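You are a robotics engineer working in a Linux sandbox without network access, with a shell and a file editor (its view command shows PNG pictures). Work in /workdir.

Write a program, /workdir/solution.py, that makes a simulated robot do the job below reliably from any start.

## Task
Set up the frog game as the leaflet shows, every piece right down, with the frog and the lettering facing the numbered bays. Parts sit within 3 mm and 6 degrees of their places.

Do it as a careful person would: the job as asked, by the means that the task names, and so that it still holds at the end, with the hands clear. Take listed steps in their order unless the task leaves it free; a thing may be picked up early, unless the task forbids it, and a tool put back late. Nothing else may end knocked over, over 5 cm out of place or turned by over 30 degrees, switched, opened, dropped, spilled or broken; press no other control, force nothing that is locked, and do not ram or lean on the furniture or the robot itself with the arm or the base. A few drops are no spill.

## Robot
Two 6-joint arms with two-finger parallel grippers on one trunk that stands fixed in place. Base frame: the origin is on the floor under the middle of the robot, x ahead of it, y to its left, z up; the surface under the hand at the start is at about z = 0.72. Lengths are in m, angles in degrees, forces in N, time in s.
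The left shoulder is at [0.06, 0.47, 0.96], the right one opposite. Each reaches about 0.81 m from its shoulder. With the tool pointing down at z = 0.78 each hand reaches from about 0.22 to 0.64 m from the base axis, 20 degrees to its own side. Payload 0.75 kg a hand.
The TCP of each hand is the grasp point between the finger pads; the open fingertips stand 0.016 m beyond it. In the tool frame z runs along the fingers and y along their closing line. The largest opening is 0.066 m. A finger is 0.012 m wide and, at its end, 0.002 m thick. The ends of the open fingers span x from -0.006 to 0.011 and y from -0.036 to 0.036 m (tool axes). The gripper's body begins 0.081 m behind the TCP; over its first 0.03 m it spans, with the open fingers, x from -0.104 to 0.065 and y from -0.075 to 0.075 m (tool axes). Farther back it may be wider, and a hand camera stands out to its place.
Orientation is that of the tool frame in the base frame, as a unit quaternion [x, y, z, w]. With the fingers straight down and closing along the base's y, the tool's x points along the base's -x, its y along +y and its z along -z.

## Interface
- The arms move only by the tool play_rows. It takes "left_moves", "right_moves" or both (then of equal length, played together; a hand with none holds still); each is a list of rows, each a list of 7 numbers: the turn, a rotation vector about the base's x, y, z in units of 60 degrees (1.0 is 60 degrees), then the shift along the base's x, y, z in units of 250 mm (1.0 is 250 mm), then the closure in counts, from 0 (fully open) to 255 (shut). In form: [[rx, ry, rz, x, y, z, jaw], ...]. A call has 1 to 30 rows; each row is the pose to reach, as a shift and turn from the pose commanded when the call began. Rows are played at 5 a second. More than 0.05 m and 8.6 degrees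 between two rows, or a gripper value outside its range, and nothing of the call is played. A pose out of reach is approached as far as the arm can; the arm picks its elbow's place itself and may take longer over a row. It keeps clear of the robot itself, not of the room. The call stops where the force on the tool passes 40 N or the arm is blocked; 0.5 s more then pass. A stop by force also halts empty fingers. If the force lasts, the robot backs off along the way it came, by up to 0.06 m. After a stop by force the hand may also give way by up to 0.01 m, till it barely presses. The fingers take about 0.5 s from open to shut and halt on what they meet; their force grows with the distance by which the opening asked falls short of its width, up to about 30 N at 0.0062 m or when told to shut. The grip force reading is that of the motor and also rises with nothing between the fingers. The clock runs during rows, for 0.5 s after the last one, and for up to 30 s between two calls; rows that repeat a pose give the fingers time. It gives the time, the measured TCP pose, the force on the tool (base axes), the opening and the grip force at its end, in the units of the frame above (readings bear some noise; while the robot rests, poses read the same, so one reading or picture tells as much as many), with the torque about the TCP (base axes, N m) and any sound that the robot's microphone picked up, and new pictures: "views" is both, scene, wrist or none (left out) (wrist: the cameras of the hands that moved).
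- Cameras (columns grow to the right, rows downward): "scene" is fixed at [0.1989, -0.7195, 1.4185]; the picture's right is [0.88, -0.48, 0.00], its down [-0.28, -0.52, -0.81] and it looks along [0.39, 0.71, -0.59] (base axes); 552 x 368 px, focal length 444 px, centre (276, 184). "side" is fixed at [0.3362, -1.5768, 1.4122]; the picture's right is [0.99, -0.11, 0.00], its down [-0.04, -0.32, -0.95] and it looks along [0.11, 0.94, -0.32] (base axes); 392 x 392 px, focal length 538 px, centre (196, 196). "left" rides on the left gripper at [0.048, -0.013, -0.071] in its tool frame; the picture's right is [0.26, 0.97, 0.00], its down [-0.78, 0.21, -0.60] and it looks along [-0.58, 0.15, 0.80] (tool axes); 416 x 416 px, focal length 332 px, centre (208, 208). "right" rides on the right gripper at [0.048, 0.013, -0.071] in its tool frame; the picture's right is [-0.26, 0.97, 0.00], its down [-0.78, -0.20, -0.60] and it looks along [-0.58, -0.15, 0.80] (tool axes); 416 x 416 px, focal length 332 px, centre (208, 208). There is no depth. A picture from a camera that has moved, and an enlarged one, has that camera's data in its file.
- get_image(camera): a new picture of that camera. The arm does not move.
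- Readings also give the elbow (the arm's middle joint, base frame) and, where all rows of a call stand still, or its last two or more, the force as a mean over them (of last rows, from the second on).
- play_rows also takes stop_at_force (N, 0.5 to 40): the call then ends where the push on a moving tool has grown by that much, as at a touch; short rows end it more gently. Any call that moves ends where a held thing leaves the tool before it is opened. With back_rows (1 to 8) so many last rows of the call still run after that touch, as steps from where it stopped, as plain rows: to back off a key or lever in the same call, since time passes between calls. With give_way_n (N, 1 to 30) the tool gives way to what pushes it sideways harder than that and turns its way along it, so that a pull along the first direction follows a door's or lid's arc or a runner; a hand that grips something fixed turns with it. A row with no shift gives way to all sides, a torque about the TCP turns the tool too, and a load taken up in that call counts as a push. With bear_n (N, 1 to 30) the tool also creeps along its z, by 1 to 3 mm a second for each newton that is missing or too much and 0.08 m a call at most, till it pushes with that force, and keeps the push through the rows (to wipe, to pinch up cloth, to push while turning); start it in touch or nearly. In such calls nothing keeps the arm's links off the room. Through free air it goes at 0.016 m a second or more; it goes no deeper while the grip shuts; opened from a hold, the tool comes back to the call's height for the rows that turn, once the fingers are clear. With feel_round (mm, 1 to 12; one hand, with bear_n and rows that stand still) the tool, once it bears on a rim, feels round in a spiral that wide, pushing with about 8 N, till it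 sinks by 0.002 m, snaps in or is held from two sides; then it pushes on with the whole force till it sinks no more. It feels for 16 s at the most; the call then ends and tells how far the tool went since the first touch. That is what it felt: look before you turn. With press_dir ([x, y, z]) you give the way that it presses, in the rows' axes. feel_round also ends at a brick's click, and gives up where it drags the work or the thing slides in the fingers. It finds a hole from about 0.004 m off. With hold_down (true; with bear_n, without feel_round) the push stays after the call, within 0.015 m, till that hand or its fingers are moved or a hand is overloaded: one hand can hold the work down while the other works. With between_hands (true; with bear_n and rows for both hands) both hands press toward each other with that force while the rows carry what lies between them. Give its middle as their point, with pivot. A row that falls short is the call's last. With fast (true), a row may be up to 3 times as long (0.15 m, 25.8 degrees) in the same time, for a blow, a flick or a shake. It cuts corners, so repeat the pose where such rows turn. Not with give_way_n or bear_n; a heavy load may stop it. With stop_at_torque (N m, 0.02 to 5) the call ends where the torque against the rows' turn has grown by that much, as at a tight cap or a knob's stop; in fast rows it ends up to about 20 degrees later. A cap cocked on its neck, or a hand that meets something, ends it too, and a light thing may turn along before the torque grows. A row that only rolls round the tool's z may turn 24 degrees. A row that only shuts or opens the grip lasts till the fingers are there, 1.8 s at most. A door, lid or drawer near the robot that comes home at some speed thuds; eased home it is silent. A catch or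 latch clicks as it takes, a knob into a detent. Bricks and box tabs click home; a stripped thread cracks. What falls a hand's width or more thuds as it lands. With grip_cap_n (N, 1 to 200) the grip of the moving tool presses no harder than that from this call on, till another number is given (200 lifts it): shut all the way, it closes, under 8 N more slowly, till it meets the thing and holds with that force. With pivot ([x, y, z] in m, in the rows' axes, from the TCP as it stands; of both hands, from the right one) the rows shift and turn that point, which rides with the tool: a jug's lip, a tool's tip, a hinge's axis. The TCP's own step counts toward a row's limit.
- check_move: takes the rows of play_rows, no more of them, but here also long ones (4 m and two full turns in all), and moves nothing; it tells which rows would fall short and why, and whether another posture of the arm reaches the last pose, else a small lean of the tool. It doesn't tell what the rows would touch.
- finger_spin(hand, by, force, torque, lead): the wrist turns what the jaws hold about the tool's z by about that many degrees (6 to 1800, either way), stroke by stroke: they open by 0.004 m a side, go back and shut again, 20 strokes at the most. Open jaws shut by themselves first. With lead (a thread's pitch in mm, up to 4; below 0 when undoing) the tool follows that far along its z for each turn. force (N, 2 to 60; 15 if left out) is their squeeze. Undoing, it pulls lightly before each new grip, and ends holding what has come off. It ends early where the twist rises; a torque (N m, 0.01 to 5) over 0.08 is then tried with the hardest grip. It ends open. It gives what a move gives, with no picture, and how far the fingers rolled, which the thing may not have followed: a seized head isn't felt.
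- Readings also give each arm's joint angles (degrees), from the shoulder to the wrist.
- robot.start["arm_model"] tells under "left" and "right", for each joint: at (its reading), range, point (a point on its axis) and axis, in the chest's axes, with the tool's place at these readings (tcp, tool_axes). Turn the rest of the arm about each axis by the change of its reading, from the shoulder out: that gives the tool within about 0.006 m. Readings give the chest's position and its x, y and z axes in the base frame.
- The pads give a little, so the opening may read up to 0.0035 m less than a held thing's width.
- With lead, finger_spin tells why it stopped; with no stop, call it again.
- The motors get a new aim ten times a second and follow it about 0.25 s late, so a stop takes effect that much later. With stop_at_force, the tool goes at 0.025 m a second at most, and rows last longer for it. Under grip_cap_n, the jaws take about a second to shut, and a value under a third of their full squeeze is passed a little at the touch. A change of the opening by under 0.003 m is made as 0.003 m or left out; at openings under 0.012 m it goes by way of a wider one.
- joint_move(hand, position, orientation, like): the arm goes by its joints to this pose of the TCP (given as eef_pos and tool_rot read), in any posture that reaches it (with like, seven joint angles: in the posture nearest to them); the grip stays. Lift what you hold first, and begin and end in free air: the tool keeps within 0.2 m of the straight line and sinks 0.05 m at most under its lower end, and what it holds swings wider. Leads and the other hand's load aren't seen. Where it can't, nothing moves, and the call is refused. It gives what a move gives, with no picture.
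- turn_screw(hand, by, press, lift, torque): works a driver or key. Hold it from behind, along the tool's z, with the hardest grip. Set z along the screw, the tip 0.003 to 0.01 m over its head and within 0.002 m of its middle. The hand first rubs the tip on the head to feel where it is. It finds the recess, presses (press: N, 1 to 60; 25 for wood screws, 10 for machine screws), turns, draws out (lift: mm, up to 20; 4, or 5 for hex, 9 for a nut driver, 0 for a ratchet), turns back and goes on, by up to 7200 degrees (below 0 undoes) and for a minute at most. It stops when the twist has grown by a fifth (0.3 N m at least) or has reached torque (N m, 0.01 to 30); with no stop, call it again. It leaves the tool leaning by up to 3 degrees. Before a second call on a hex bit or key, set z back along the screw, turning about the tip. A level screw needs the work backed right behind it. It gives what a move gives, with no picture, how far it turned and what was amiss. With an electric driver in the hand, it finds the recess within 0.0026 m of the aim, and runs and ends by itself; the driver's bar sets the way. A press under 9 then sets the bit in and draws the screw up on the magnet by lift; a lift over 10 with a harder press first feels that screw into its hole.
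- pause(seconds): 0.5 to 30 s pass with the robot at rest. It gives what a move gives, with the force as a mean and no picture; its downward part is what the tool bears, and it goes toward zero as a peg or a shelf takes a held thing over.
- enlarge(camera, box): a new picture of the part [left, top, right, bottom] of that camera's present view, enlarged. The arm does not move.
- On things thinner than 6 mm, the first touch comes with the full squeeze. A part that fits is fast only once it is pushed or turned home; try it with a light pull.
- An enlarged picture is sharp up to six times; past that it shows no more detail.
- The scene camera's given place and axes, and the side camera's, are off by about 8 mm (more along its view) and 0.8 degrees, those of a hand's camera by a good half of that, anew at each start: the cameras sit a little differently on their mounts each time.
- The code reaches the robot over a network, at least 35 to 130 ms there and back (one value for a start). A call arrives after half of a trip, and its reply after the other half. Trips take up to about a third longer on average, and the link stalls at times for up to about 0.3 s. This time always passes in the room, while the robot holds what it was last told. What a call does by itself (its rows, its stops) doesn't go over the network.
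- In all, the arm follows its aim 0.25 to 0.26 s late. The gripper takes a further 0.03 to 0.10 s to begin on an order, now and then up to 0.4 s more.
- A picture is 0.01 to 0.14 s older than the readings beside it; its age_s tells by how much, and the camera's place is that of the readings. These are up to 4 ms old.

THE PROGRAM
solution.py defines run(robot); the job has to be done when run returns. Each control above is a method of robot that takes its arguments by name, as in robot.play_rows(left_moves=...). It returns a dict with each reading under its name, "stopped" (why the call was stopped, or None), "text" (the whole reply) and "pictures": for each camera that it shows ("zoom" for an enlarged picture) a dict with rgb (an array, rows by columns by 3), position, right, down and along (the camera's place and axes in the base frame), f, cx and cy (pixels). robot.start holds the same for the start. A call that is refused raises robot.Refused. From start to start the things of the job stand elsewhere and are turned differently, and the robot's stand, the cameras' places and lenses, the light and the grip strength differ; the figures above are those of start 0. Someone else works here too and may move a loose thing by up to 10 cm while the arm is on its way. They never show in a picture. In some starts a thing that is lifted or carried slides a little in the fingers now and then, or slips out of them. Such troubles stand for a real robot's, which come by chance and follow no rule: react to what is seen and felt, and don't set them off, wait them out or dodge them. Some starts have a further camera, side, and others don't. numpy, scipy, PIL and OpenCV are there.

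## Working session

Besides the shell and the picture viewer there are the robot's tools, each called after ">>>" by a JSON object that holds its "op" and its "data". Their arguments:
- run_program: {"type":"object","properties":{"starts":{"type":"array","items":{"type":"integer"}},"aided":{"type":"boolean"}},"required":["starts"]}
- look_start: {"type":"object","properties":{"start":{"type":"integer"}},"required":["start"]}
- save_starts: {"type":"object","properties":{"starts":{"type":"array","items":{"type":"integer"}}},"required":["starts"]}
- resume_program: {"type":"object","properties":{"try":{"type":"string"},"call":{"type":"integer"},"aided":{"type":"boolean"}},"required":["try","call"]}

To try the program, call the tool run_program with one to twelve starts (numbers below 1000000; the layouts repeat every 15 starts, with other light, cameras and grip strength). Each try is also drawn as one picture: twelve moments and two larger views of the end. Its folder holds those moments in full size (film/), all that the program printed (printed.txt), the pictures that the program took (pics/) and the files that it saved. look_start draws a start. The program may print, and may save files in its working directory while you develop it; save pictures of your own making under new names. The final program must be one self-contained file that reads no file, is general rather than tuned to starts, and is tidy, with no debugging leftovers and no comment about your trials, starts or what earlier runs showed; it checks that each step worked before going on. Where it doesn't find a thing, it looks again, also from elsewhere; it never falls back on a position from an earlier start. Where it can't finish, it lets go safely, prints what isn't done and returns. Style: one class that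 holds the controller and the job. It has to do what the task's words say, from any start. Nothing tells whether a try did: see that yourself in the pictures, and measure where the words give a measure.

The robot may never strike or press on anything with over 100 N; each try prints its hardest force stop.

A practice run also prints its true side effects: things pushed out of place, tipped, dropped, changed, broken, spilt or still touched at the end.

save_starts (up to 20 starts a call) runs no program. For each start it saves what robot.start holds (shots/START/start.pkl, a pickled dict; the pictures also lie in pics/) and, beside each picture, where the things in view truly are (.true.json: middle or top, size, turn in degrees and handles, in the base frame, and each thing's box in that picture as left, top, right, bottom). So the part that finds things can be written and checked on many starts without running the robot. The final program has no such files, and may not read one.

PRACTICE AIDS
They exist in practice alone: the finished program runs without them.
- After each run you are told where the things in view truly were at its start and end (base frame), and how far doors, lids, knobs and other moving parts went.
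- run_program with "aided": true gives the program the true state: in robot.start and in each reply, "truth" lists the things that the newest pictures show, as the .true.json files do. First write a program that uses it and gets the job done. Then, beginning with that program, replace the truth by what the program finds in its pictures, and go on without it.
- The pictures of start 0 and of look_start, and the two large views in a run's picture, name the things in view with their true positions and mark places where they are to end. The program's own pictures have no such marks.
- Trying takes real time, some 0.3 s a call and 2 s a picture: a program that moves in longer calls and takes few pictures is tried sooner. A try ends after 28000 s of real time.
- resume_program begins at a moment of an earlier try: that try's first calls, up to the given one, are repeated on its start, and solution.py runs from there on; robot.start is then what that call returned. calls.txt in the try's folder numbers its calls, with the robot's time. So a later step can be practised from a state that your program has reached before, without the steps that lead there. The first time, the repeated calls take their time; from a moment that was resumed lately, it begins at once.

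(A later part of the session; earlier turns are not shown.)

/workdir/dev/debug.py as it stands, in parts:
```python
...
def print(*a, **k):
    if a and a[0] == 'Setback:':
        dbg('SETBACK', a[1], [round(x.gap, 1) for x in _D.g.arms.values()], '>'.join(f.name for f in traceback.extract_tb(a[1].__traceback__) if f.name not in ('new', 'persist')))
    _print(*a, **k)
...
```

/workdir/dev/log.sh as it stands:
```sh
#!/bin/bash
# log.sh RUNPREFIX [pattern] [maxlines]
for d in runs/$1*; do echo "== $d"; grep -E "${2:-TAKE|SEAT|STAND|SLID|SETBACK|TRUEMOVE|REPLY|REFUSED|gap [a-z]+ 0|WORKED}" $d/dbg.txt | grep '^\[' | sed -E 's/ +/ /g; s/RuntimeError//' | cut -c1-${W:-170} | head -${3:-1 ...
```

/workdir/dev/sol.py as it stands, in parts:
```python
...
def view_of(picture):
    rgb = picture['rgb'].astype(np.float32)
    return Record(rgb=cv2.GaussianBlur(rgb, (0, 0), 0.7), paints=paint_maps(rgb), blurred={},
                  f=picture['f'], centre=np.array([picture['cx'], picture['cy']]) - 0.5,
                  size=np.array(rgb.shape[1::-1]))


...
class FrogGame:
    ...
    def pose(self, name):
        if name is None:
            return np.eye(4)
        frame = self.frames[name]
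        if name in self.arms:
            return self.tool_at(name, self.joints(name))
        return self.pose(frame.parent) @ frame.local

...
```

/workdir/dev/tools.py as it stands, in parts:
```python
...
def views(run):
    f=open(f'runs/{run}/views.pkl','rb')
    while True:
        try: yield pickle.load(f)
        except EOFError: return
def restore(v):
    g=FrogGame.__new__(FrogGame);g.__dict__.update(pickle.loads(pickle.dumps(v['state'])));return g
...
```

>>> {"op": "run_program", "data": {"starts": [300,301,302,303,304,305,306,307,308,309,310,311], "aided": true}}

```text
start 300: the program ran to its end; ended at 759 s after 318 calls; force stops 0; side effects: none; picture: runs/040_start300/film.png
truly, at the start (base frame, m): frog game case middle [0.503, 0.09, 0.751], turned 3.0 degrees; back board middle [0.582, 0.418, 0.795], turned -75.0 degrees; side board middle [0.529, 0.404, 0.778], turned -75.0 degrees; side board middle [0.476, 0.389, 0.778], turned -75.0 degrees; brass hoop middle [0.443, -0.202, 0.763], turned -108.0 degrees; mill post middle [0.527, -0.203, 0.758], turned -108.0 degrees; brass hoop middle [0.416, -0.288, 0.763], turned -108.0 degrees; mill post middle [0.512, -0.25, 0.758], turned -108.0 degrees; mill wheel middle [0.53, -0.09, 0.735], turned -174.0 degrees; iron frog middle [0.779, -0.27, 0.765], turned 12.0 degrees; fittings block middle [0.472, -0.259, 0.731], turned -108.0 degrees; board rack middle [0.529, 0.404, 0.731], turned -75.0 degrees
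truly, at the end (base frame, m): frog game case middle [0.496, 0.085, 0.751], turned -6.0 degrees; back board middle [0.582, 0.418, 0.795], turned -75.0 degrees; side board middle [0.529, 0.404, 0.778], turned -75.0 degrees; side board middle [0.476, 0.389, 0.778], turned -75.0 degrees; brass hoop middle [0.443, -0.202, 0.763], turned -108.0 degrees; mill post middle [0.527, -0.203, 0.758], turned -108.0 degrees; brass hoop middle [0.416, -0.288, 0.763], turned -108.0 degrees; mill post middle [0.512, -0.25, 0.758], turned -108.0 degrees; mill wheel middle [0.531, -0.091, 0.735], turned -174.0 degrees; iron frog middle [0.799, -0.36, 0.76], turned 48.0 degrees
Setback: the right arm was stopped
Setback: cannot get at the frog
Setback: cannot get at the frog
Setback: cannot get at the frog
Setback: cannot get at the frog
Setback: cannot get at the frog
Setback: cannot get at the frog
Setback: cannot get at the frog
Setback: cannot get at the frog
Setback: cannot get at the frog
Setback: cannot get at the frog
Setback: cannot get at the frog
Setback: cannot get at the frog
Setback: cannot get at the frog
Not done: frog, post 2, post 1, wheel, hoop 2, hoop 1, back board, side board 2, side board 1
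calls 318 pics 127 cpu 124

start 301: the program ran to its end; ended at 1123 s after 460 calls; force stops 0; side effects: none; picture: runs/040_start301/film.png
truly, at the start (base frame, m): frog game case middle [0.47, -0.042, 0.751], turned 80.0 degrees; back board middle [0.716, 0.306, 0.795], turned -79.0 degrees; side board middle [0.662, 0.295, 0.778], turned -79.0 degrees; side board middle [0.608, 0.284, 0.778], turned -79.0 degrees; brass hoop middle [0.514, -0.284, 0.763], turned -100.0 degrees; mill post middle [0.597, -0.274, 0.758], turned -100.0 degrees; brass hoop middle [0.498, -0.373, 0.763], turned -100.0 degrees; mill post middle [0.589, -0.323, 0.758], turned -100.0 degrees; mill wheel middle [0.702, -0.284, 0.735], turned 16.0 degrees; iron frog middle [0.405, -0.281, 0.765], turned -14.0 degrees; fittings block middle [0.551, -0.337, 0.731], turned -100.0 degrees
truly, at the end (base frame, m): frog game case middle [0.467, -0.047, 0.751], turned 79.0 degrees; back board middle [0.366, -0.027, 0.834], turned 79.0 degrees; side board middle [0.478, 0.079, 0.817], turned 169.0 degrees; side board middle [0.431, -0.167, 0.817], turned 169.0 degrees; brass hoop middle [0.513, -0.137, 0.802], turned 79.0 degrees; mill post middle [0.53, -0.09, 0.797], turned -101.0 degrees; brass hoop middle [0.543, 0.021, 0.802], turned -101.0 degrees; mill post middle [0.542, -0.03, 0.797], turned -101.0 degrees; mill wheel middle [0.535, -0.06, 0.816], turned 79.0 degrees; iron frog middle [0.434, -0.04, 0.812], turned 79.0 degrees
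The game is set up.
calls 460 pics 144 cpu 54

start 302: the program ran to its end; ended at 1160 s after 477 calls; force stops 1, the hardest at 40 N; side effects: none; picture: runs/040_start302/film.png
truly, at the start (base frame, m): frog game case middle [0.536, -0.022, 0.751], turned -91.0 degrees; back board middle [0.594, 0.265, 0.795], turned -106.0 degrees; side board middle [0.542, 0.28, 0.778], turned -106.0 degrees; side board middle [0.489, 0.295, 0.778], turned -106.0 degrees; brass hoop middle [0.386, -0.232, 0.763], turned -92.0 degrees; mill post middle [0.467, -0.21, 0.758], turned -92.0 degrees; brass hoop middle [0.383, -0.322, 0.763], turned -92.0 degrees; mill post middle [0.465, -0.26, 0.758], turned -92.0 degrees; mill wheel middle [0.735, -0.305, 0.735], turned 77.0 degrees; iron frog middle [0.566, -0.394, 0.765], turned -89.0 degrees; fittings block middle [0.43, -0.279, 0.731], turned -92.0 degrees; board rack middle [0.542, 0.28, 0.731], turned -106.0 degrees
truly, at the end (base frame, m): frog game case middle [0.554, -0.03, 0.751], turned -99.0 degrees; back board middle [0.655, -0.046, 0.834], turned -99.0 degrees; side board middle [0.547, -0.155, 0.817], turned -9.0 degrees; side board middle [0.586, 0.092, 0.817], turned -9.0 degrees; brass hoop middle [0.504, 0.058, 0.802], turned -99.0 degrees; mill post middle [0.489, 0.012, 0.797], turned -98.0 degrees; brass hoop middle [0.48, -0.099, 0.802], turned 81.0 degrees; mill post middle [0.479, -0.049, 0.797], turned -99.0 degrees; mill wheel middle [0.485, -0.018, 0.816], turned 81.0 degrees; iron frog middle [0.587, -0.035, 0.812], turned -99.0 degrees; fittings block middle [0.429, -0.28, 0.731], turned -92.0 degrees
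The game is set up.
calls 477 pics 147 cpu 57

start 303: the program ran to its end; ended at 1138 s after 453 calls; force stops 0; side effects: none; picture: runs/040_start303/film.png
truly, at the start (base frame, m): frog game case middle [0.553, 0.032, 0.751], turned 6.0 degrees; back board middle [0.504, 0.311, 0.795], turned -93.0 degrees; side board middle [0.449, 0.314, 0.778], turned -93.0 degrees; side board middle [0.394, 0.318, 0.778], turned -93.0 degrees; brass hoop middle [0.465, -0.19, 0.763], turned -121.0 degrees; mill post middle [0.547, -0.21, 0.758], turned -121.0 degrees; brass hoop middle [0.419, -0.267, 0.763], turned -121.0 degrees; mill post middle [0.521, -0.253, 0.758], turned -121.0 degrees; mill wheel middle [0.673, -0.159, 0.735], turned -85.0 degrees; iron frog middle [0.746, -0.279, 0.765], turned -151.0 degrees; fittings block middle [0.481, -0.252, 0.731], turned -121.0 degrees; board rack middle [0.449, 0.314, 0.731], turned -93.0 degrees
truly, at the end (base frame, m): frog game case middle [0.555, 0.092, 0.751], turned 3.0 degrees; back board middle [0.549, 0.195, 0.834], turned 3.0 degrees; side board middle [0.679, 0.113, 0.817], turned 93.0 degrees; side board middle [0.429, 0.099, 0.817], turned 93.0 degrees; brass hoop middle [0.478, 0.026, 0.802], turned -177.0 degrees; mill post middle [0.528, 0.021, 0.797], turned 2.0 degrees; brass hoop middle [0.638, 0.035, 0.802], turned -177.0 degrees; mill post middle [0.589, 0.024, 0.797], turned 2.0 degrees; mill wheel middle [0.558, 0.023, 0.816], turned -177.0 degrees; iron frog middle [0.553, 0.127, 0.812], turned 3.0 degrees; board rack middle [0.449, 0.315, 0.731], turned -93.0 degrees
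Setback: the frog is not where it was
The game is set up.
calls 453 pics 143 cpu 72

start 304: the program ran to its end; ended at 1155 s after 455 calls; force stops 0; side effects: none; picture: runs/040_start304/film.png
truly, at the start (base frame, m): frog game case middle [0.385, 0.062, 0.751], turned 177.0 degrees; back board middle [0.576, 0.388, 0.795], turned -97.0 degrees; side board middle [0.522, 0.395, 0.778], turned -97.0 degrees; side board middle [0.467, 0.402, 0.778], turned -97.0 degrees; brass hoop middle [0.449, -0.135, 0.763], turned -97.0 degrees; mill post middle [0.531, -0.121, 0.758], turned -97.0 degrees; brass hoop middle [0.437, -0.225, 0.763], turned -97.0 degrees; mill post middle [0.525, -0.171, 0.758], turned -97.0 degrees; mill wheel middle [0.647, -0.213, 0.735], turned 112.0 degrees; iron frog middle [0.57, -0.329, 0.765], turned -74.0 degrees; fittings block middle [0.487, -0.186, 0.731], turned -97.0 degrees; board rack middle [0.522, 0.395, 0.731], turned -97.0 degrees
truly, at the end (base frame, m): frog game case middle [0.366, 0.061, 0.751], turned -180.0 degrees; back board middle [0.365, -0.043, 0.834], turned 180.0 degrees; side board middle [0.24, 0.047, 0.817], turned -90.0 degrees; side board middle [0.491, 0.047, 0.817], turned -90.0 degrees; brass hoop middle [0.445, 0.123, 0.802], turned -180.0 degrees; mill post middle [0.396, 0.131, 0.797], turned 0.0 degrees; brass hoop middle [0.285, 0.123, 0.802], turned 180.0 degrees; mill post middle [0.334, 0.131, 0.797], turned 0.0 degrees; mill wheel middle [0.366, 0.13, 0.816], turned 0.0 degrees; iron frog middle [0.365, 0.027, 0.812], turned -180.0 degrees
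The game is set up.
calls 455 pics 144 cpu 64

start 305: the program ran to its end; ended at 1018 s after 399 calls; force stops 0; side effects: none; picture: runs/040_start305/film.png
truly, at the start (base frame, m): frog game case middle [0.373, -0.011, 0.751], turned 14.0 degrees; back board middle [0.678, 0.289, 0.795], turned -73.0 degrees; side board middle [0.625, 0.273, 0.778], turned -73.0 degrees; side board middle [0.572, 0.258, 0.778], turned -73.0 degrees; brass hoop middle [0.432, -0.296, 0.763], turned -127.0 degrees; mill post middle [0.51, -0.325, 0.758], turned -127.0 degrees; brass hoop middle [0.377, -0.367, 0.763], turned -127.0 degrees; mill post middle [0.48, -0.364, 0.758], turned -127.0 degrees; mill wheel middle [0.677, -0.196, 0.735], turned -158.0 degrees; iron frog middle [0.65, -0.399, 0.765], turned -64.0 degrees; fittings block middle [0.44, -0.359, 0.731], turned -127.0 degrees
truly, at the end (base frame, m): frog game case middle [0.369, -0.014, 0.751], turned 10.0 degrees; back board middle [0.35, 0.087, 0.834], turned 10.0 degrees; side board middle [0.489, 0.021, 0.817], turned 100.0 degrees; side board middle [0.243, -0.023, 0.817], turned 100.0 degrees; brass hoop middle [0.301, -0.089, 0.802], turned -170.0 degrees; mill post middle [0.35, -0.089, 0.797], turned 10.0 degrees; brass hoop middle [0.459, -0.061, 0.802], turned 10.0 degrees; mill post middle [0.411, -0.077, 0.797], turned 11.0 degrees; mill wheel middle [0.381, -0.083, 0.816], turned -169.0 degrees; iron frog middle [0.362, 0.019, 0.812], turned 10.0 degrees; fittings block middle [0.439, -0.359, 0.731], turned -128.0 degrees
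The game is set up.
calls 399 pics 126 cpu 50

start 306: the program ran to its end; ended at 1308 s after 528 calls; force stops 0; side effects: none; picture: runs/040_start306/film.png
truly, at the start (base frame, m): frog game case middle [0.474, 0.082, 0.751], turned -169.0 degrees; back board middle [0.724, 0.354, 0.795], turned -98.0 degrees; side board middle [0.67, 0.361, 0.778], turned -98.0 degrees; side board middle [0.615, 0.369, 0.778], turned -98.0 degrees; brass hoop middle [0.585, -0.232, 0.763], turned -85.0 degrees; mill post middle [0.663, -0.2, 0.758], turned -85.0 degrees; brass hoop middle [0.593, -0.321, 0.763], turned -85.0 degrees; mill post middle [0.667, -0.25, 0.758], turned -85.0 degrees; mill wheel middle [0.405, -0.141, 0.735], turned -91.0 degrees; iron frog middle [0.456, -0.292, 0.765], turned -48.0 degrees
truly, at the end (base frame, m): frog game case middle [0.473, 0.062, 0.751], turned -175.0 degrees; back board middle [0.481, -0.041, 0.834], turned -175.0 degrees; side board middle [0.349, 0.037, 0.817], turned -85.0 degrees; side board middle [0.598, 0.058, 0.817], turned -85.0 degrees; brass hoop middle [0.547, 0.13, 0.802], turned -175.0 degrees; mill post middle [0.497, 0.133, 0.797], turned 5.0 degrees; brass hoop middle [0.387, 0.116, 0.802], turned -175.0 degrees; mill post middle [0.435, 0.128, 0.797], turned 5.0 degrees; mill wheel middle [0.466, 0.13, 0.816], turned 5.0 degrees; iron frog middle [0.475, 0.027, 0.812], turned -175.0 degrees
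Setback: the wheel did not go in
The game is set up.
calls 528 pics 162 cpu 69

start 307: the program ran to its end; ended at 1090 s after 427 calls; force stops 0; side effects: none; picture: runs/040_start307/film.png
truly, at the start (base frame, m): frog game case middle [0.547, 0.036, 0.751], turned -95.0 degrees; back board middle [0.531, 0.361, 0.795], turned -93.0 degrees; side board middle [0.476, 0.364, 0.778], turned -93.0 degrees; side board middle [0.421, 0.367, 0.778], turned -93.0 degrees; brass hoop middle [0.45, -0.202, 0.763], turned -98.0 degrees; mill post middle [0.533, -0.188, 0.758], turned -98.0 degrees; brass hoop middle [0.438, -0.291, 0.763], turned -98.0 degrees; mill post middle [0.526, -0.237, 0.758], turned -98.0 degrees; mill wheel middle [0.672, -0.223, 0.735], turned 69.0 degrees; iron frog middle [0.284, 0.004, 0.765], turned 97.0 degrees; fittings block middle [0.489, -0.252, 0.731], turned -98.0 degrees
truly, at the end (base frame, m): frog game case middle [0.558, 0.048, 0.751], turned -91.0 degrees; back board middle [0.66, 0.046, 0.834], turned -91.0 degrees; side board middle [0.568, -0.077, 0.817], turned -1.0 degrees; side board middle [0.574, 0.173, 0.817], turned -1.0 degrees; brass hoop middle [0.497, 0.13, 0.802], turned -91.0 degrees; mill post middle [0.489, 0.081, 0.797], turned -91.0 degrees; brass hoop middle [0.493, -0.03, 0.802], turned 89.0 degrees; mill post middle [0.487, 0.019, 0.797], turned -92.0 degrees; mill wheel middle [0.488, 0.051, 0.816], turned 88.0 degrees; iron frog middle [0.591, 0.048, 0.812], turned -91.0 degrees; board rack middle [0.475, 0.364, 0.731], turned -93.0 degrees
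The game is set up.
calls 427 pics 136 cpu 54

start 308: the program ran to its end; ended at 1990 s after 770 calls; force stops 0; side effects: none; picture: runs/040_start308/film.png
truly, at the start (base frame, m): frog game case middle [0.336, 0.105, 0.751], turned -107.0 degrees; back board middle [0.549, 0.424, 0.795], turned -93.0 degrees; side board middle [0.494, 0.427, 0.778], turned -93.0 degrees; side board middle [0.439, 0.43, 0.778], turned -93.0 degrees; brass hoop middle [0.537, -0.105, 0.763], turned -88.0 degrees; mill post middle [0.616, -0.077, 0.758], turned -88.0 degrees; brass hoop middle [0.541, -0.195, 0.763], turned -88.0 degrees; mill post middle [0.618, -0.127, 0.758], turned -88.0 degrees; mill wheel middle [0.536, 0.057, 0.735], turned -104.0 degrees; iron frog middle [0.307, -0.197, 0.765], turned 175.0 degrees
truly, at the end (base frame, m): frog game case middle [0.315, 0.124, 0.751], turned -97.0 degrees; back board middle [0.417, 0.112, 0.834], turned -97.0 degrees; side board middle [0.313, -0.002, 0.817], turned -7.0 degrees; side board middle [0.343, 0.246, 0.817], turned -7.0 degrees; brass hoop middle [0.263, 0.21, 0.802], turned -96.0 degrees; mill post middle [0.249, 0.163, 0.797], turned -97.0 degrees; brass hoop middle [0.244, 0.051, 0.802], turned 83.0 degrees; mill post middle [0.242, 0.101, 0.797], turned 83.0 degrees; mill wheel middle [0.245, 0.131, 0.816], turned 83.0 degrees; iron frog middle [0.348, 0.12, 0.812], turned -97.0 degrees; board rack middle [0.493, 0.427, 0.731], turned -93.0 degrees
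The game is set up.
calls 770 pics 217 cpu 146

start 309: the program ran to its end; ended at 1260 s after 510 calls; force stops 0; side effects: none; picture: runs/040_start309/film.png
truly, at the start (base frame, m): frog game case middle [0.556, 0.105, 0.751], turned 97.0 degrees; back board middle [0.647, 0.426, 0.795], turned -75.0 degrees; side board middle [0.594, 0.412, 0.778], turned -75.0 degrees; side board middle [0.541, 0.398, 0.778], turned -75.0 degrees; brass hoop middle [0.45, -0.118, 0.763], turned -97.0 degrees; mill post middle [0.532, -0.103, 0.758], turned -97.0 degrees; brass hoop middle [0.439, -0.207, 0.763], turned -97.0 degrees; mill post middle [0.526, -0.153, 0.758], turned -97.0 degrees; mill wheel middle [0.707, -0.224, 0.735], turned -169.0 degrees; iron frog middle [0.582, -0.34, 0.765], turned -101.0 degrees; fittings block middle [0.489, -0.168, 0.731], turned -97.0 degrees
truly, at the end (base frame, m): frog game case middle [0.551, 0.092, 0.751], turned 73.0 degrees; back board middle [0.452, 0.122, 0.834], turned 73.0 degrees; side board middle [0.574, 0.215, 0.817], turned 163.0 degrees; side board middle [0.502, -0.024, 0.817], turned 163.0 degrees; brass hoop middle [0.587, -0.003, 0.802], turned -107.0 degrees; mill post middle [0.609, 0.042, 0.797], turned -107.0 degrees; brass hoop middle [0.633, 0.151, 0.802], turned 73.0 degrees; mill post middle [0.627, 0.102, 0.797], turned -107.0 degrees; mill wheel middle [0.618, 0.073, 0.816], turned -107.0 degrees; iron frog middle [0.518, 0.102, 0.812], turned 73.0 degrees
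The game is set up.
calls 510 pics 158 cpu 71

start 310: the program ran to its end; ended at 1474 s after 579 calls; force stops 2, the hardest at 40 N; side effects: none; picture: runs/040_start310/film.png
truly, at the start (base frame, m): frog game case middle [0.467, 0.123, 0.751], turned -172.0 degrees; back board middle [0.645, 0.413, 0.795], turned -101.0 degrees; side board middle [0.591, 0.423, 0.778], turned -101.0 degrees; side board middle [0.537, 0.434, 0.778], turned -101.0 degrees; brass hoop middle [0.388, -0.156, 0.763], turned -100.0 degrees; mill post middle [0.471, -0.144, 0.758], turned -100.0 degrees; brass hoop middle [0.373, -0.245, 0.763], turned -100.0 degrees; mill post middle [0.463, -0.194, 0.758], turned -100.0 degrees; mill wheel middle [0.597, -0.261, 0.735], turned 81.0 degrees; iron frog middle [0.581, -0.093, 0.765], turned 31.0 degrees; fittings block middle [0.425, -0.208, 0.731], turned -100.0 degrees
truly, at the end (base frame, m): frog game case middle [0.452, 0.134, 0.751], turned -169.0 degrees; back board middle [0.472, 0.033, 0.834], turned -169.0 degrees; side board middle [0.332, 0.097, 0.817], turned -79.0 degrees; side board middle [0.578, 0.144, 0.817], turned -79.0 degrees; brass hoop middle [0.52, 0.209, 0.802], turned 10.0 degrees; mill post middle [0.47, 0.209, 0.797], turned 10.0 degrees; brass hoop middle [0.362, 0.18, 0.802], turned -169.0 degrees; mill post middle [0.409, 0.197, 0.797], turned 11.0 degrees; mill wheel middle [0.441, 0.204, 0.816], turned 11.0 degrees; iron frog middle [0.459, 0.101, 0.812], turned -169.0 degrees
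Setback: the left arm was stopped
Setback: the side board 2 is not right down
Setback: the left arm was stopped
Setback: the left arm was stopped
The game is set up.
calls 579 pics 175 cpu 80

start 311: the program ran to its end; ended at 1144 s after 464 calls; force stops 0; side effects: none; picture: runs/040_start311/film.png
truly, at the start (base frame, m): frog game case middle [0.478, 0.019, 0.751], turned -91.0 degrees; back board middle [0.509, 0.355, 0.795], turned -108.0 degrees; side board middle [0.456, 0.372, 0.778], turned -108.0 degrees; side board middle [0.404, 0.389, 0.778], turned -108.0 degrees; brass hoop middle [0.4, -0.213, 0.763], turned -90.0 degrees; mill post middle [0.48, -0.188, 0.758], turned -90.0 degrees; brass hoop middle [0.4, -0.303, 0.763], turned -90.0 degrees; mill post middle [0.48, -0.238, 0.758], turned -90.0 degrees; mill wheel middle [0.584, -0.241, 0.735], turned -82.0 degrees; iron frog middle [0.766, -0.259, 0.765], turned -116.0 degrees; fittings block middle [0.445, -0.258, 0.731], turned -90.0 degrees
truly, at the end (base frame, m): frog game case middle [0.54, 0.03, 0.751], turned -100.0 degrees; back board middle [0.641, 0.013, 0.834], turned -100.0 degrees; side board middle [0.532, -0.095, 0.817], turned -10.0 degrees; side board middle [0.574, 0.151, 0.817], turned -10.0 degrees; brass hoop middle [0.492, 0.119, 0.802], turned -99.0 degrees; mill post middle [0.476, 0.072, 0.797], turned 80.0 degrees; brass hoop middle [0.465, -0.038, 0.802], turned -100.0 degrees; mill post middle [0.466, 0.011, 0.797], turned -99.0 degrees; mill wheel middle [0.471, 0.043, 0.816], turned -100.0 degrees; iron frog middle [0.573, 0.024, 0.812], turned -100.0 degrees; board rack middle [0.456, 0.372, 0.731], turned -108.0 degrees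; fittings block middle [0.445, -0.258, 0.731], turned -90.0 degrees
Setback: the case is not where it was
The game is set up.
calls 464 pics 150 cpu 65
```

```bash
cd /workdir; W=220 dev/log.sh 040_start300 'TAKE|SEAT|STAND|SLID|SETBACK|TRUEMOVE|REPLY|NUDGE|DRAWN|DISCOVER.*True' 26
```

```text
== runs/040_start300
[6 13s] DISCOVER #1 right case True err [ 30.6 -13.1 -0. ] yaw -4.0 tilt 0 1.8s
[33 99s] DISCOVER #12 right wheel True err [-0.7 -3.5 -0.1] yaw -0.8 tilt 0 0.4s
[35 107s] DISCOVER #13 right block True err [-1.9 -3.2 0.5] yaw 0.3 tilt 0 1.9s
[35 107s] DISCOVER #13 right frog True err [-4.4 -3.7 2.2] yaw -0.4 tilt 0 0.6s
[37 114s] DISCOVER #14 left rack True err [ 2.5 -3.5 0.5] yaw 0.0 tilt 0 1.5s
[47 132s] SLIDE left case case w 39 at [-76. 10. 3.] (502.6,86.3,782.0 y2.4) -> (355.3,16.0,782.0 y13.4)
[61 170s] TRUEMOVE case [503. 90. 751.] [371. 25. 751.] 14.0 0
[61 170s] SLID (371.0,21.9,782.0 y13.3)
[63 175s] TAKE right frog w 16.3 cost 12.5 z [ 0.87 0.44 -0.23] (775.3,-269.6,736.1 y11.7)
[72 201s] DRAWN [ 8. 59. 74. 146. 34. 73.] [ 14.9 1.8 -11.9]
[73 203s] REPLY play_rows stopped in row 5 (right hand): the held thing left the tool; the commanded pose is now the measured one {'stopped in row 5 (right hand)': 'the held thing left the tool; the commanded pose is now
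[73 203s] SETBACK the right arm was stopped [54.8, 0.0] set_up>advance>fetch>take>glide>follow
[81 216s] TRUEMOVE frog [ 779. -270. 765.] [ 763. -304. 760.] 2.0 33
[85 222s] DISCOVER #27 right frog True err [-1.7 -6.4 1. ] yaw -0.1 tilt 33 10.3s
[102 268s] SLIDE right case case w 35 at [ -0. -102. 3.] (370.9,21.8,782.0 y13.3) -> (348.8,23.4,782.0 y8.8)
[117 308s] TRUEMOVE case [371. 25. 751.] [351. 20. 751.] 9.0 0
[117 308s] SLID (350.3,16.0,782.0 y8.6)
[120 313s] NUDGE frog (759.4,-288.9,739.3 y2.0) 29.1 [ -0. -95. 0.]
[134 352s] TRUEMOVE frog [ 763. -304. 760.] [ 799. -360. 760.] 48.0 33
[137 358s] DISCOVER #43 right frog True err [-1.8 -6.2 1. ] yaw -0.2 tilt 33 6.8s
[154 398s] NUDGE frog (780.3,-351.8,739.3 y47.6) inf 
[154 398s] SETBACK cannot get at the frog [65.6, 66.0] set_up>advance>fetch>nudge
[166 423s] NUDGE frog (780.0,-351.8,739.4 y47.7) inf 
[166 423s] SETBACK cannot get at the frog [65.6, 66.0] set_up>advance>fetch>nudge
[178 448s] NUDGE frog (779.9,-351.7,739.5 y47.7) inf 
[178 448s] SETBACK cannot get at the frog [65.6, 66.0] set_up>advance>fetch>nudge
```

```bash
cd /workdir && W=260 dev/log.sh 040_start310 'board|SETBACK|REPLY' 200 | grep -v ' obs ' | tail -32; W=260 dev/log.sh 040_start302 'REPLY' 5
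```

```text
[363 960s] ADVANCE back board
[363 960s] SEAT left back board case (346.5,-70.7,782.0 y176.2)
[380 1014s] WORKED back board None [-0.25 0.36 -0.45 -0.61 0.34 0.44] [-2.2 2.7 4. ]
[387 1022s] ADVANCE side board 1
[390 1028s] TAKE left side board 1 w 9 cost 1.69 z [-0.1 -0.49 -0.87] (512.0,472.7,743.0 y-101.2)
[399 1050s] REPLY play_rows stopped in row 6 (left hand): the held thing left the tool; the commanded pose is now the measured one {'stopped in row 6 (left hand)': 'the held thing left the tool; the commanded pose is now the measured one'} [-2.1, -0.6, 0.0] [-
[399 1050s] SETBACK the left arm was stopped [0.0, 65.6] set_up>advance>fetch>take>glide>follow
[409 1069s] DISCOVER #124 left side board 1 True err [ 3.6 -1.7 0.2] yaw -0.2 tilt 0 0.4s
[419 1090s] ADVANCE side board 1
[421 1092s] TAKE left side board 1 w 9 cost 1.69 z [-0.09 -0.49 -0.87] (511.1,473.3,743.1 y-101.2)
[430 1112s] ADVANCE side board 1
[430 1112s] SEAT left side board 1 case (477.1,9.5,782.0 y-93.8)
[444 1154s] WORKED side board 1 None [ 0.01 0.06 -0.27 -0.24 -0.49 -0.03] [-3.8 2.8 4.5]
[451 1161s] ADVANCE side board 2
[454 1169s] TAKE left side board 2 w 9 cost 0.25 z [-0. 0. -1.] (564.6,462.6,743.1 y-101.2)
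[463 1191s] ADVANCE side board 2
[463 1191s] SEAT left side board 2 case (228.1,25.7,782.0 y-93.7)
[478 1240s] WORKED side board 2 None [-0.05 0.01 -0.17 -0.14 -0.44 0.02] [ 1.3 -2.9 6.7]
[485 1248s] SETBACK the side board 2 is not right down [25.2, 65.6] set_up>advance>seat
[488 1253s] ADVANCE side board 2
[490 1256s] TAKE left side board 2 w 9 cost 0.25 z [ 0.15 0.02 -0.99] (231.9,26.5,786.9 y-89.2)
[501 1289s] ADVANCE side board 2
[501 1289s] SEAT left side board 2 case (228.1,26.3,782.0 y-93.8)
[502 1290s] REPLY play_rows stopped in row 5 (left hand): the force on the tool passed its limit at 40 N (the readings are from after the stop); the commanded pose is now the measured one {'stopped in row 5 (left hand)': 'the force on the tool passed its limit
[502 1290s] SETBACK the left arm was stopped [8.4, 65.6] set_up>advance>seat>travel>sweep>follow
[506 1297s] ADVANCE side board 2
[506 1297s] SEAT left side board 2 case (222.9,37.7,782.0 y-96.2)
[508 1299s] REPLY play_rows stopped in row 4 (left hand): the force on the tool passed its limit at 40 N (the readings are from after the stop); the commanded pose is now the measured one {'stopped in row 4 (left hand)': 'the force on the tool passed its limit
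[508 1299s] SETBACK the left arm was stopped [8.4, 65.6] set_up>advance>seat>travel>sweep>follow
[512 1305s] ADVANCE side board 2
[512 1305s] SEAT left side board 2 case (218.5,46.3,782.0 y-97.9)
[527 1352s] WORKED side board 2 None [ 0. 0.03 0.05 -0.51 0.3 0.54] [-1.5 5.8 3.8]
== runs/040_start302
[294 727s] REPLY play_rows stopped in row 11 (left hand): the force on the tool passed its limit at 40 N (the readings are from after the stop); the commanded pose is now the measured one {'stopped in row 11 (left hand)': 'the force on the tool passed its limi
```

```bash
cd /workdir && awk -F'[][ ]' '$2>=474 && $2<=514' runs/040_start310/dbg.txt | sed -E 's/ +/ /g' | cut -c1-190
```

```text
[474 1226s] obs #146 right case True 0.56/89.0 0.54/89.0 [ 0.1 -0.2 0.2 -0.6 0.2 -0.2] err [ 4.8 -1.5 -0. ] yaw 0.2 tilt 0 0.2s
[474 1226s] obs #146 right side board 2 True 0.92/89.0 [ 0.5 -0.3 -0. 0.6 -0.5 0.1] err [ 4.2 -1.2 0. ] yaw -0.0 tilt 1 0.0s
[475 1226s] obs #147 left case True 0.88/54.0 [-0. -0.1 -0. 0.6 -0.4 -1.2] err [ 4.8 -1.4 -0. ] yaw 0.2 tilt 0 0.0s
[475 1226s] obs #147 left side board 2 True 0.93/32.2 [-0.1 -0. 0.1 0. 0.6 -0. ] err [ 4.8 -1.3 -0.1] yaw 0.0 tilt 1 0.0s
[476 1229s] glide left [-0.31 0.08 1.31] [-3.5 11.6 -0.2]
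[476 1229s] settle left [-0.31 0.08 1.31] [-0.07 -0.07 -0.28] [ 69. 29. 85. 1. 64. -25.]
[478 1240s] WORKED side board 2 None [-0.05 0.01 -0.17 -0.14 -0.44 0.02] [ 1.3 -2.9 6.7]
[479 1240s] obs #148 right case True 0.63/55.0 0.70/50.0 [ 0. -0. 0.1 -0.2 -0.5 0. ] err [ 4.9 -1.1 -0. ] yaw 0.3 tilt 0 0.2s
[479 1240s] obs #148 right side board 2 True 0.59/92.8 0.80/71.0 [ 7.1 1.4 4.2 -1.5 8.3 -0.4] err [ 4.5 -1.5 -0.3] yaw 0.2 tilt 0 0.1s
[480 1240s] obs #149 left case True 0.91/41.0 [-0. -0. -0.1 0.4 0.3 -0.5] err [ 4.7 -1.1 -0. ] yaw 0.3 tilt 0 0.0s
[480 1240s] obs #149 left side board 2 True 0.86/33.0 [ 0. -0.1 -0. 0. 0.3 0. ] err [ 4.7 -1.5 -0.4] yaw 0.1 tilt 0 0.0s
[482 1244s] gap left 25.0 25.2
[483 1248s] glide left [-0.23 1.39 -1.79] [ 1. -2.3 -6.1]
[484 1248s] obs #150 right case True 0.73/62.0 0.73/62.0 [-0. 0. -0.1 -0.2 -0.1 -0.1] err [ 4.7 -1.1 -0. ] yaw 0.2 tilt 0 0.2s
[484 1248s] obs #150 right side board 2 True 0.60/102.0 0.79/89.2 [ 8.6 1.3 4.5 -0.4 4.2 4.5] err [ 3.8 -2.1 4.5] yaw 4.8 tilt 0 0.1s
[485 1248s] obs #151 left case True 0.96/50.0 [-0. -0. -0. 0.1 0.1 -0.3] err [ 4.7 -1.1 -0. ] yaw 0.2 tilt 0 0.0s
[485 1248s] obs #151 left side board 2 None 0.76/76.0 [-1. -1.1 -1.9 -0.2 2.3 -4.1] err [ 3.8 -2.1 4.5] yaw 4.8 tilt 0 0.0s
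[485 1248s] SETBACK the side board 2 is not right down [25.2, 65.6] set_up>advance>seat
[487 1253s] gap left 66.0 66.0
[488 1253s] obs #152 left case True 0.85/179.2 [-0.1 0.2 0. -0.2 0.3 -0.6] err [ 4.7 -1.2 -0. ] yaw 0.2 tilt 0 0.1s
[488 1253s] ADVANCE side board 2
[490 1256s] obs #153 left case True 0.93/142.0 [ 0.1 0.1 -0.1 0.2 0.6 -0.4] err [ 4.7 -1.2 -0. ] yaw 0.2 tilt 0 0.1s
[490 1256s] TAKE left side board 2 w 9 cost 0.25 z [ 0.15 0.02 -0.99] (231.9,26.5,786.9 y-89.2)
[493 1270s] gap left 25.0 24.6
[495 1273s] obs #154 left case True 0.66/66.6 0.66/66.6 [-0.1 0. -0.1 -0.3 -0.1 0.1] err [ 4.7 -1.2 -0. ] yaw 0.2 tilt 0 0.1s
[495 1273s] obs #154 left side board 2 False 0.32/75.0 [-1.4 -1.3 -2.5 -0.3 3.1 -3.8] err [ 3.8 -2.1 4.5] yaw 4.8 tilt 0 0.0s
[496 1276s] glide left [-0.88 -0.77 -0.42] [-1. 3.4 2.2]
[497 1276s] obs #155 left case True 0.68/61.6 0.68/61.6 [ 0. -0. -0. -0.2 0.4 -0.3] err [ 4.7 -1.2 -0. ] yaw 0.2 tilt 0 0.1s
[497 1276s] obs #155 left side board 2 False 0.29/72.0 [-1.8 -1.5 -2.6 0.1 1.9 -1.4] err [ 3.8 -2.2 4.5] yaw 4.8 tilt 0 0.0s
[498 1280s] glide left [-0.54 -1.06 1.7 ] [-0.6 1. 2.7]
[498 1280s] settle left [-0.54 -1.06 1.7 ] [ 0.24 -0.17 -0. ] [ 74. 31. 87. -10. 61. -11.]
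[499 1282s] gap left 0 9.0
[500 1286s] glide left [ -1.8 5.48 -14.52] [ 3.6 -8.5 -19. ]
[501 1289s] glide left [ 1.04 5.13 -19.16] [ 5.5 -14.3 -25.4]
[501 1289s] ADVANCE side board 2
[501 1289s] SEAT left side board 2 case (228.1,26.3,782.0 y-93.8)
[502 1290s] REPLY play_rows stopped in row 5 (left hand): the force on the tool passed its limit at 40 N (the readings are from after the stop); the commanded pose is now the measured one {'
[502 1290s] SETBACK the left arm was stopped [8.4, 65.6] set_up>advance>seat>travel>sweep>follow
[506 1297s] TRUEMOVE case [349. 33. 751.] [342. 40. 751.] 173.0 0
[506 1297s] obs #156 right case True 0.94/44.0 [ 0. -0.1 -2.4 6.6 -6.7 -0.6] err [ 6.6 -2.3 -0. ] yaw 0.8 tilt 0 0.1s
[506 1297s] ADVANCE side board 2
[506 1297s] SEAT left side board 2 case (222.9,37.7,782.0 y-96.2)
[508 1299s] REPLY play_rows stopped in row 4 (left hand): the force on the tool passed its limit at 40 N (the readings are from after the stop); the commanded pose is now the measured one {'
[508 1299s] SETBACK the left arm was stopped [8.4, 65.6] set_up>advance>seat>travel>sweep>follow
[512 1305s] TRUEMOVE case [342. 40. 751.] [340. 44. 751.] 172.0 0
[512 1305s] obs #157 right case True 0.96/38.2 [-0.1 -0.4 -1.4 3.1 -4.7 -0.2] err [ 4.1 -1.2 -0. ] yaw 0.1 tilt 0 0.1s
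[512 1305s] ADVANCE side board 2
[512 1305s] SEAT left side board 2 case (218.5,46.3,782.0 y-97.9)
```

```bash
cd /workdir && cat dev/src/40_track.py; SC=1.2 COLS=2 python3 dev/view.py 040_start310 "150:side board 2" "151:side board 2" | tail -3
```

```text
    # ----------------------------------------------------------------------- seeing

    def outline(self, view, camera, pose, members, scene, count=260, bare=False):
        """The visible outline of things that ride on one pose, in that pose's frame.

        Bare, it is that of the first thing alone."""
        eye = camera[:3, 3]
        pixel = norm(pose[:3, 3] - eye) / view.f
        placed = [(name, pose @ local, SHAPES[kind(name)]) for name, local in members]
        pieces = []
        for name, place, form in placed[:1] if bare else placed:
            seen_from = apply(inv(place), eye)
            step = max(2.5 * pixel, norm(form.half) / 22)
            for solid in form.solids:
                if solid.paint in ALIKE and (name != 'case' or solid.paint == 'wood'):
                    pieces.append((name, place, solid.paint, *silhouette(solid, seen_from, step)))
            for hole in form.holes if seen_from[2] > 20 else ():
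                pieces.append((name, place, 'hole', *rim(hole, seen_from, 4)))
        points = np.vstack([apply(place, spots) for _, place, _, spots, _ in pieces])
        normals = np.vstack([ways @ place[:3, :3].T for _, place, _, _, ways in pieces])
        sizes = [len(piece[3]) for piece in pieces]
        owners = np.repeat([piece[0] for piece in pieces], sizes)
        paints = np.repeat([piece[2] for piece in pieces], sizes)
        seen = apply(inv(camera), points)
        pixels = project(view, seen)
        keep = np.flatnonzero(((pixels > 4) & (pixels < view.size - 4)).all(1) & (seen[:, 2] > 30))

        scene = scene + placed
        distance = norm(points[keep] - eye, axis=1)
        aside = normals[keep] * np.maximum(2.5 * distance / view.f, 0.9)[:, None]
        _, inner_owner, inner_paint = cast(scene, eye, points[keep] - 0.5 * unit(aside))
        depth, outer_owner, outer_paint = cast(scene, eye, points[keep] + aside)
        clear = (inner_paint == paints[keep]) & (depth > distance - 1.5 * norm(aside, axis=1))
        for paint, alike in ALIKE.items():
            clear &= (paints[keep] != paint) | ~np.isin(outer_paint, alike + ('vague',))
        clear = np.where(paints[keep] == 'hole', outer_owner == owners[keep], clear)
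        share = np.isin(inner_owner, [name for name, _ in members]).sum() / len(points)
        keep = keep[clear & (inner_owner == owners[keep])]
        keep = keep[np.linspace(0, len(keep) - 1, min(count, len(keep))).astype(int)]
        return Record(points=apply(inv(pose), points[keep]), paints=paints[keep],
                      normals=normals[keep] @ pose[:3, :3], share=share)

    @staticmethod
    def edge_rows(view, outline, seen):
        """The outline's pixels and normals, and how a twist moves it along those normals."""
        points = apply(seen, outline.points)
        pixels = project(view, points)
        across = outline.normals @ seen[:2, :3].T
        scale = view.f / np.maximum(points[:, 2], 1) / norm(across, axis=1)
        rows = np.c_[np.cross(outline.points, outline.normals), outline.normals] * scale[:, None]
        return pixels, unit(across), rows

    def search(self, view, outline, seen, cov):
        """The twist, likely under this covariance, at which the outline fits best."""
        values, vectors = np.linalg.eigh(cov)
        root = vectors * np.sqrt(np.maximum(values, 0))
        effect = self.edge_rows(view, outline, seen)[2] @ root
        _, sizes, axes = np.linalg.svd(effect / np.sqrt(len(effect)), full_matrices=False)
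        root = root @ axes.T
        widest = project(view, apply(seen, outline.points)).std(0).max() / 3
        blurs = [blur for blur in (16, 8, 4, 2, 1) if blur <= max(1, min(sizes[0] / 2, widest))]
        guesses = np.vstack([np.zeros(6), self.random.normal(size=(900, 6)) * 1.2])
        for blur in np.repeat(blurs, 2):
            twists = guesses @ root.T
            poses = np.tile(np.eye(4), (len(twists), 1, 1))
            poses[:, :3, :3] = Rotation.from_rotvec(twists[:, :3]).as_matrix()
            poses[:, :3, 3] = twists[:, 3:]
            merit = contrast(view, outline, seen @ poses, blur)
            best = guesses[np.argsort(-merit * np.exp(-0.006 * (guesses ** 2).sum(1)))[:20]]
            steps = self.random.normal(size=(12, 20, 6)) * np.minimum(0.35 * blur / (sizes + 1e-9), 0.4)
            guesses = np.vstack([best, *(best + steps)])
        return root @ best[0]

    def align(self, view, camera, pose, members, cov, bare=False):
        """Fits an outline to a picture, from a pose that is uncertain by this covariance."""
        scene = self.scene([name for name, _ in members])
        fit = Record(twist=np.zeros(6), score=0.0, count=0, matched=0, share=0, closure=0)
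        seen = inv(camera) @ pose
        outline = self.outline(view, camera, pose, members, scene, 130, bare)
        if len(outline.points) < 12:
            return fit
        twist = self.search(view, outline, seen, cov)
        blunt = max(0.5, 0.2 * view.f / norm(seen[:3, 3]))
        for reach in (9, 6, 4.5, 3.5, 3):
            if reach in (9, 3.5):
                outline = self.outline(view, camera, pose @ exp(twist), members, scene, 260, bare)
                if len(outline.points) < 12:
                    return fit
            pixels, normals, rows = self.edge_rows(view, outline, seen @ exp(twist))
            offsets = find_edges(view, pixels, normals, outline.paints, reach * blunt + 1)
            found = ~np.isnan(offsets)
            rows, paints = rows[found], outline.paints[found]
            aims = offsets[found] + rows @ twist
            noise = blunt * np.where(paints == 'wood', 2, 1)
            for _ in range(4):
                # Blur and glare shift all the edges of one paint alike.
                scatter = np.diag(noise ** 2 + (3 * (aims - rows @ twist) / reach) ** 2)
                weighted = np.linalg.solve(scatter + (paints[:, None] == paints) * (0.4 * blunt) ** 2, rows).T
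                fit.information, fit.pull = weighted @ rows, weighted @ aims
                twist = cov @ np.linalg.solve(np.eye(6) + fit.information @ cov, fit.pull)
        # Where it is dark on both sides, a missing edge says little.
        sides = pixels[:, None] + normals[:, None] * np.array([[-3], [3]])
        murky = (sample(view.paints['black'], sides).min(1) > 0.85) & ~found
        fit.twist, fit.count, fit.share = twist, len(found) - 0.8 * murky.sum(), outline.share * (1 - murky.mean())
        fit.matched = np.exp(-((aims - rows @ twist) / (3 * noise)) ** 2).sum()
        fit.closure = 1 - norm(normals[found].sum(0)) / max(found.sum(), 1)
        fit.score = fit.matched / fit.count
        return fit

150 side board 2 True
151 side board 2 None
```

View /workdir/tmp/a.png

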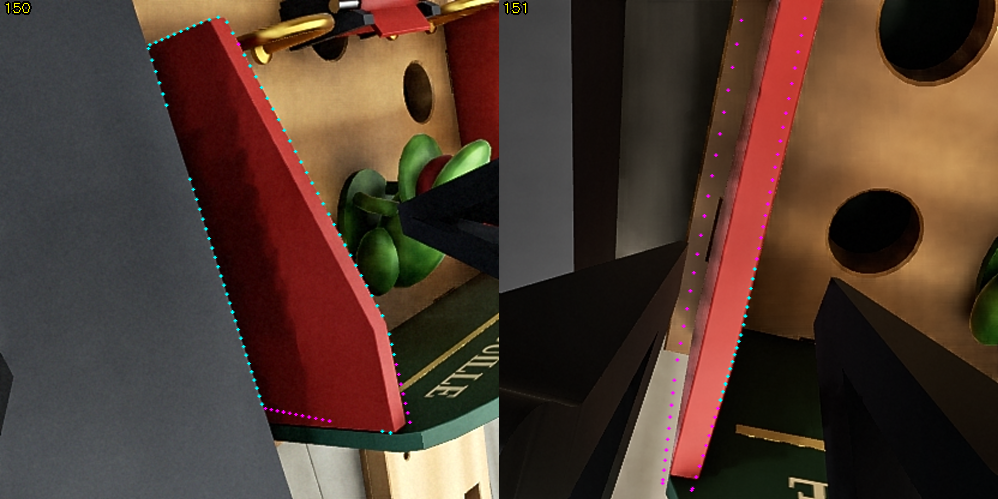

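```bash
cd /workdir && cat > tmp/t.py <<'EOF'
import sys;sys.path.insert(0,'dev')
from tools import *
v=next(v for v in views('040_start310') if v['n']==150);g=restore(v);view=view_of(v['pic']);cam=g.pose('right camera')
print(cam[:3,3])
for px in ((147/1.2,45/1.2),(263/1.2,407/1.2)):
    ray=cam[:3,:3]@np.r_[(np.array(px)-view.centre)/view.f,1]
    for z in (830,842,850,860):
        print(cam[:3,3]+ray*(z-cam[2,3])/ray[2],end=' ')
    print()
EOF
OMP_NUM_THREADS=1 python3 tmp/t.py; sed -n 1,110p dev/src/45_look.py
```

```text
[ -13.78   83.05 1041.06]
[186.27 105.78 830.  ] [174.89 104.49 842.  ] [167.31 103.62 850.  ] [157.83 102.55 860.  ] 
[186.08 -31.09 830.  ] [174.72 -24.6  842.  ] [167.14 -20.28 850.  ] [157.68 -14.87 860.  ] 
    def members(self, name):
        """A thing and its riders, with their poses in it."""
        return [(member, inv(self.pose(name)) @ self.pose(member)) for member in self.family(name)]

    def slack(self, name):
        """How a thing may have moved unnoticed: on the table, in the fingers or in its seat."""
        parent = self.frames[name].parent
        if parent is None:
            axes, cov = np.eye(4), spread((0, 0, 5), (12, 12, 0))
        elif parent in self.arms:
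            axes, cov = self.pose(parent), spread((2, 7, 2), (4, 0.3, 4))
        else:
            axes, cov = self.pose(parent), spread(3, (2, 2, 4))
        if parent is None or parent in self.things:
            axes[:3, 3] = self.pose(name)[:3, 3]
        into = adjoint(inv(self.pose(name)) @ axes)
        return into @ cov @ into.T

    def observe(self, view, hand, name, bare=False):
        """Corrects the filter by one thing in one picture.

        Tells whether it is there, or None if the picture leaves that open."""
        camera, pose, members = self.pose(hand + ' camera'), self.pose(name), self.members(name)
        bare = bare or name == 'case' or len(members) == 1
        floor = spread(6 / SHAPES[kind(name)].half.max(), 0.15) if bare else spread(0.4, 0.6)
        matrix = self.relative(name, hand + ' camera')
        cov = matrix @ self.cov @ matrix.T + floor
        fit, moved = self.align(view, camera, pose, members, 2 * cov, bare), False
        if fit.count < 20:
            return None
        # Of a part at the fingers, too little shows to tell that it has shifted in its hold.
        distance = norm(apply(pose, SHAPES[kind(name)].centre) - camera[:3, 3])
        cramped = self.frames[name].parent and name != 'frog' and distance < 185
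        if fit.score < 0.75 and not cramped:
            wider = self.align(view, camera, pose, members, cov + self.slack(name), bare)
            if wider.score > max(fit.score + 0.18, 0.65) and wider.matched > fit.matched + 8:
                fit, moved = wider, True
        if fit.score < 0.55:
            return False if fit.score < 0.42 else None
        soften = np.linalg.inv(3 * np.eye(6) + fit.information @ floor)
        information, pull = soften @ fit.information, soften @ fit.pull
        surprise = np.linalg.solve(np.eye(6) + information @ cov, pull)
        if moved or surprise @ cov @ surprise > 25:
            if cramped:
                return None
            self.loosen(name, self.slack(name))
        self.correct(matrix, information, pull)
        if 'back board' in self.family(name):
            self.check_facing(view, hand, 'back board')
        return True

    def check_facing(self, view, hand, name):
        """Weighs up, by the stripe under the lettering, which way round the back board is."""
        frame, pose, camera = self.frames[name], self.pose(name), self.pose(hand + ' camera')
        eye = apply(inv(pose), camera[:3, 3])
        band = np.array([[(x, np.copysign(4.5, eye[1]), z) for z in range(52, 69)] for x in range(-100, 101, 5)])
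        pixels, rays = project(view, apply(inv(camera) @ pose, band)), band.mean(1) - eye
        depth = cast(self.scene([name]), camera[:3, 3], apply(pose, band.mean(1)))[0]
        plain = (((pixels > 0) & (pixels < view.size)).all((1, 2)) & (depth > norm(rays, axis=1))
                 & (np.abs(unit(rays)[:, 1]) > 0.3) & (sample(view.paints['green'], pixels[:, ::16]) > 0.3).all(1))
        striped = sample(view.paints['yellow'], pixels).max(1)[plain] > 0.4
        if len(striped) > 14 and not 0.05 < striped.mean() < 0.7:
            self.facing = min(self.facing + (1 if (striped.mean() > 0.5) == (eye[1] < 0) else -1), 3)
        if self.facing < 0:
            self.facing, frame.local = 1, frame.local @ turn('z', 180)
            self.assume(name, frame.parent, frame.local, self.slack(name) + spread(1, 1))
            self.done.discard(name)
            raise Setback(f'the {name} faces the other way')

    def discover(self, view, hand, name):
        """Seeks a thing anywhere in this picture."""
        camera = self.pose(hand + ' camera')
        members = self.members(name) if name in self.known else [(name, np.eye(4))] + [
            (part, local) for part, (holder, local) in PACKED.items() if holder == name]
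        form, best, found = SHAPES[kind(name)], 0.62, None
        self.mark_known(view, hand, members)
        for parent, pose, sway, odds in self.guesses(view, camera, members):
            if best > 0.95 * odds:
                break
            # The guess is fitted as if the camera were right about everything but its tilt and height.
            level = shift(*apply(pose, form.centre))
            matrix = adjoint(inv(level)) @ self.sensitivity(hand + ' camera')
            matrix[2:5] = 0
            into = adjoint(inv(pose) @ level)
            own, both = (into @ cov @ into.T for cov in (sway, sway + matrix @ self.cov @ matrix.T))
            fit = self.align(view, camera, pose, members, both)
            pose = pose @ exp(own @ np.linalg.solve(both, fit.twist))
            merit = odds * fit.score * min(1, fit.share / 0.6, fit.count / 30, 0.85 + 0.3 * fit.closure)
            if name in self.lost:
                merit *= 1 - 0.15 * ramp(norm((pose[:3, 3] - self.lost[name])[:2]), 70, 250)
            if merit > best and (name in BASES or self.is_plausible(view, camera, name, pose)):
                best, found = merit, (parent, inv(self.pose(parent)) @ pose, own + into @ spread(0, (20, 20, 0)) @ into.T)
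        if found is None:
            return False
        self.assume(name, *found)
        self.facing *= name != 'back board'
        for part, local in members[1:]:
            self.assume(part, name, local, SEATED[kind(part)])
        self.observe(view, hand, name)
        return True

    def mark_known(self, view, hand, members):
        """Notes in a picture what could be mistaken for a thing, and how far off that can be."""
        camera = self.pose(hand + ' camera')
        pixels = np.mgrid[:view.size[0]:COARSE, :view.size[1]:COARSE].T
        rays = np.pad((pixels.reshape(-1, 2) - view.centre) / view.f, ((0, 0), (0, 1)), constant_values=1)
        depth, owner, paint = (layer.reshape(pixels.shape[:2]) for layer in cast(
            self.scene([name for name, _ in members]), camera[:3, 3], apply(camera, rays)))
        alike = np.isin(paint, ALIKE[SHAPES[kind(members[0][0])].paint]) & (paint != 'hole')
        view.decoys = 1.0 * (binary_dilation(alike, iterations=2) | binary_dilation(owner == hand, iterations=6))
```

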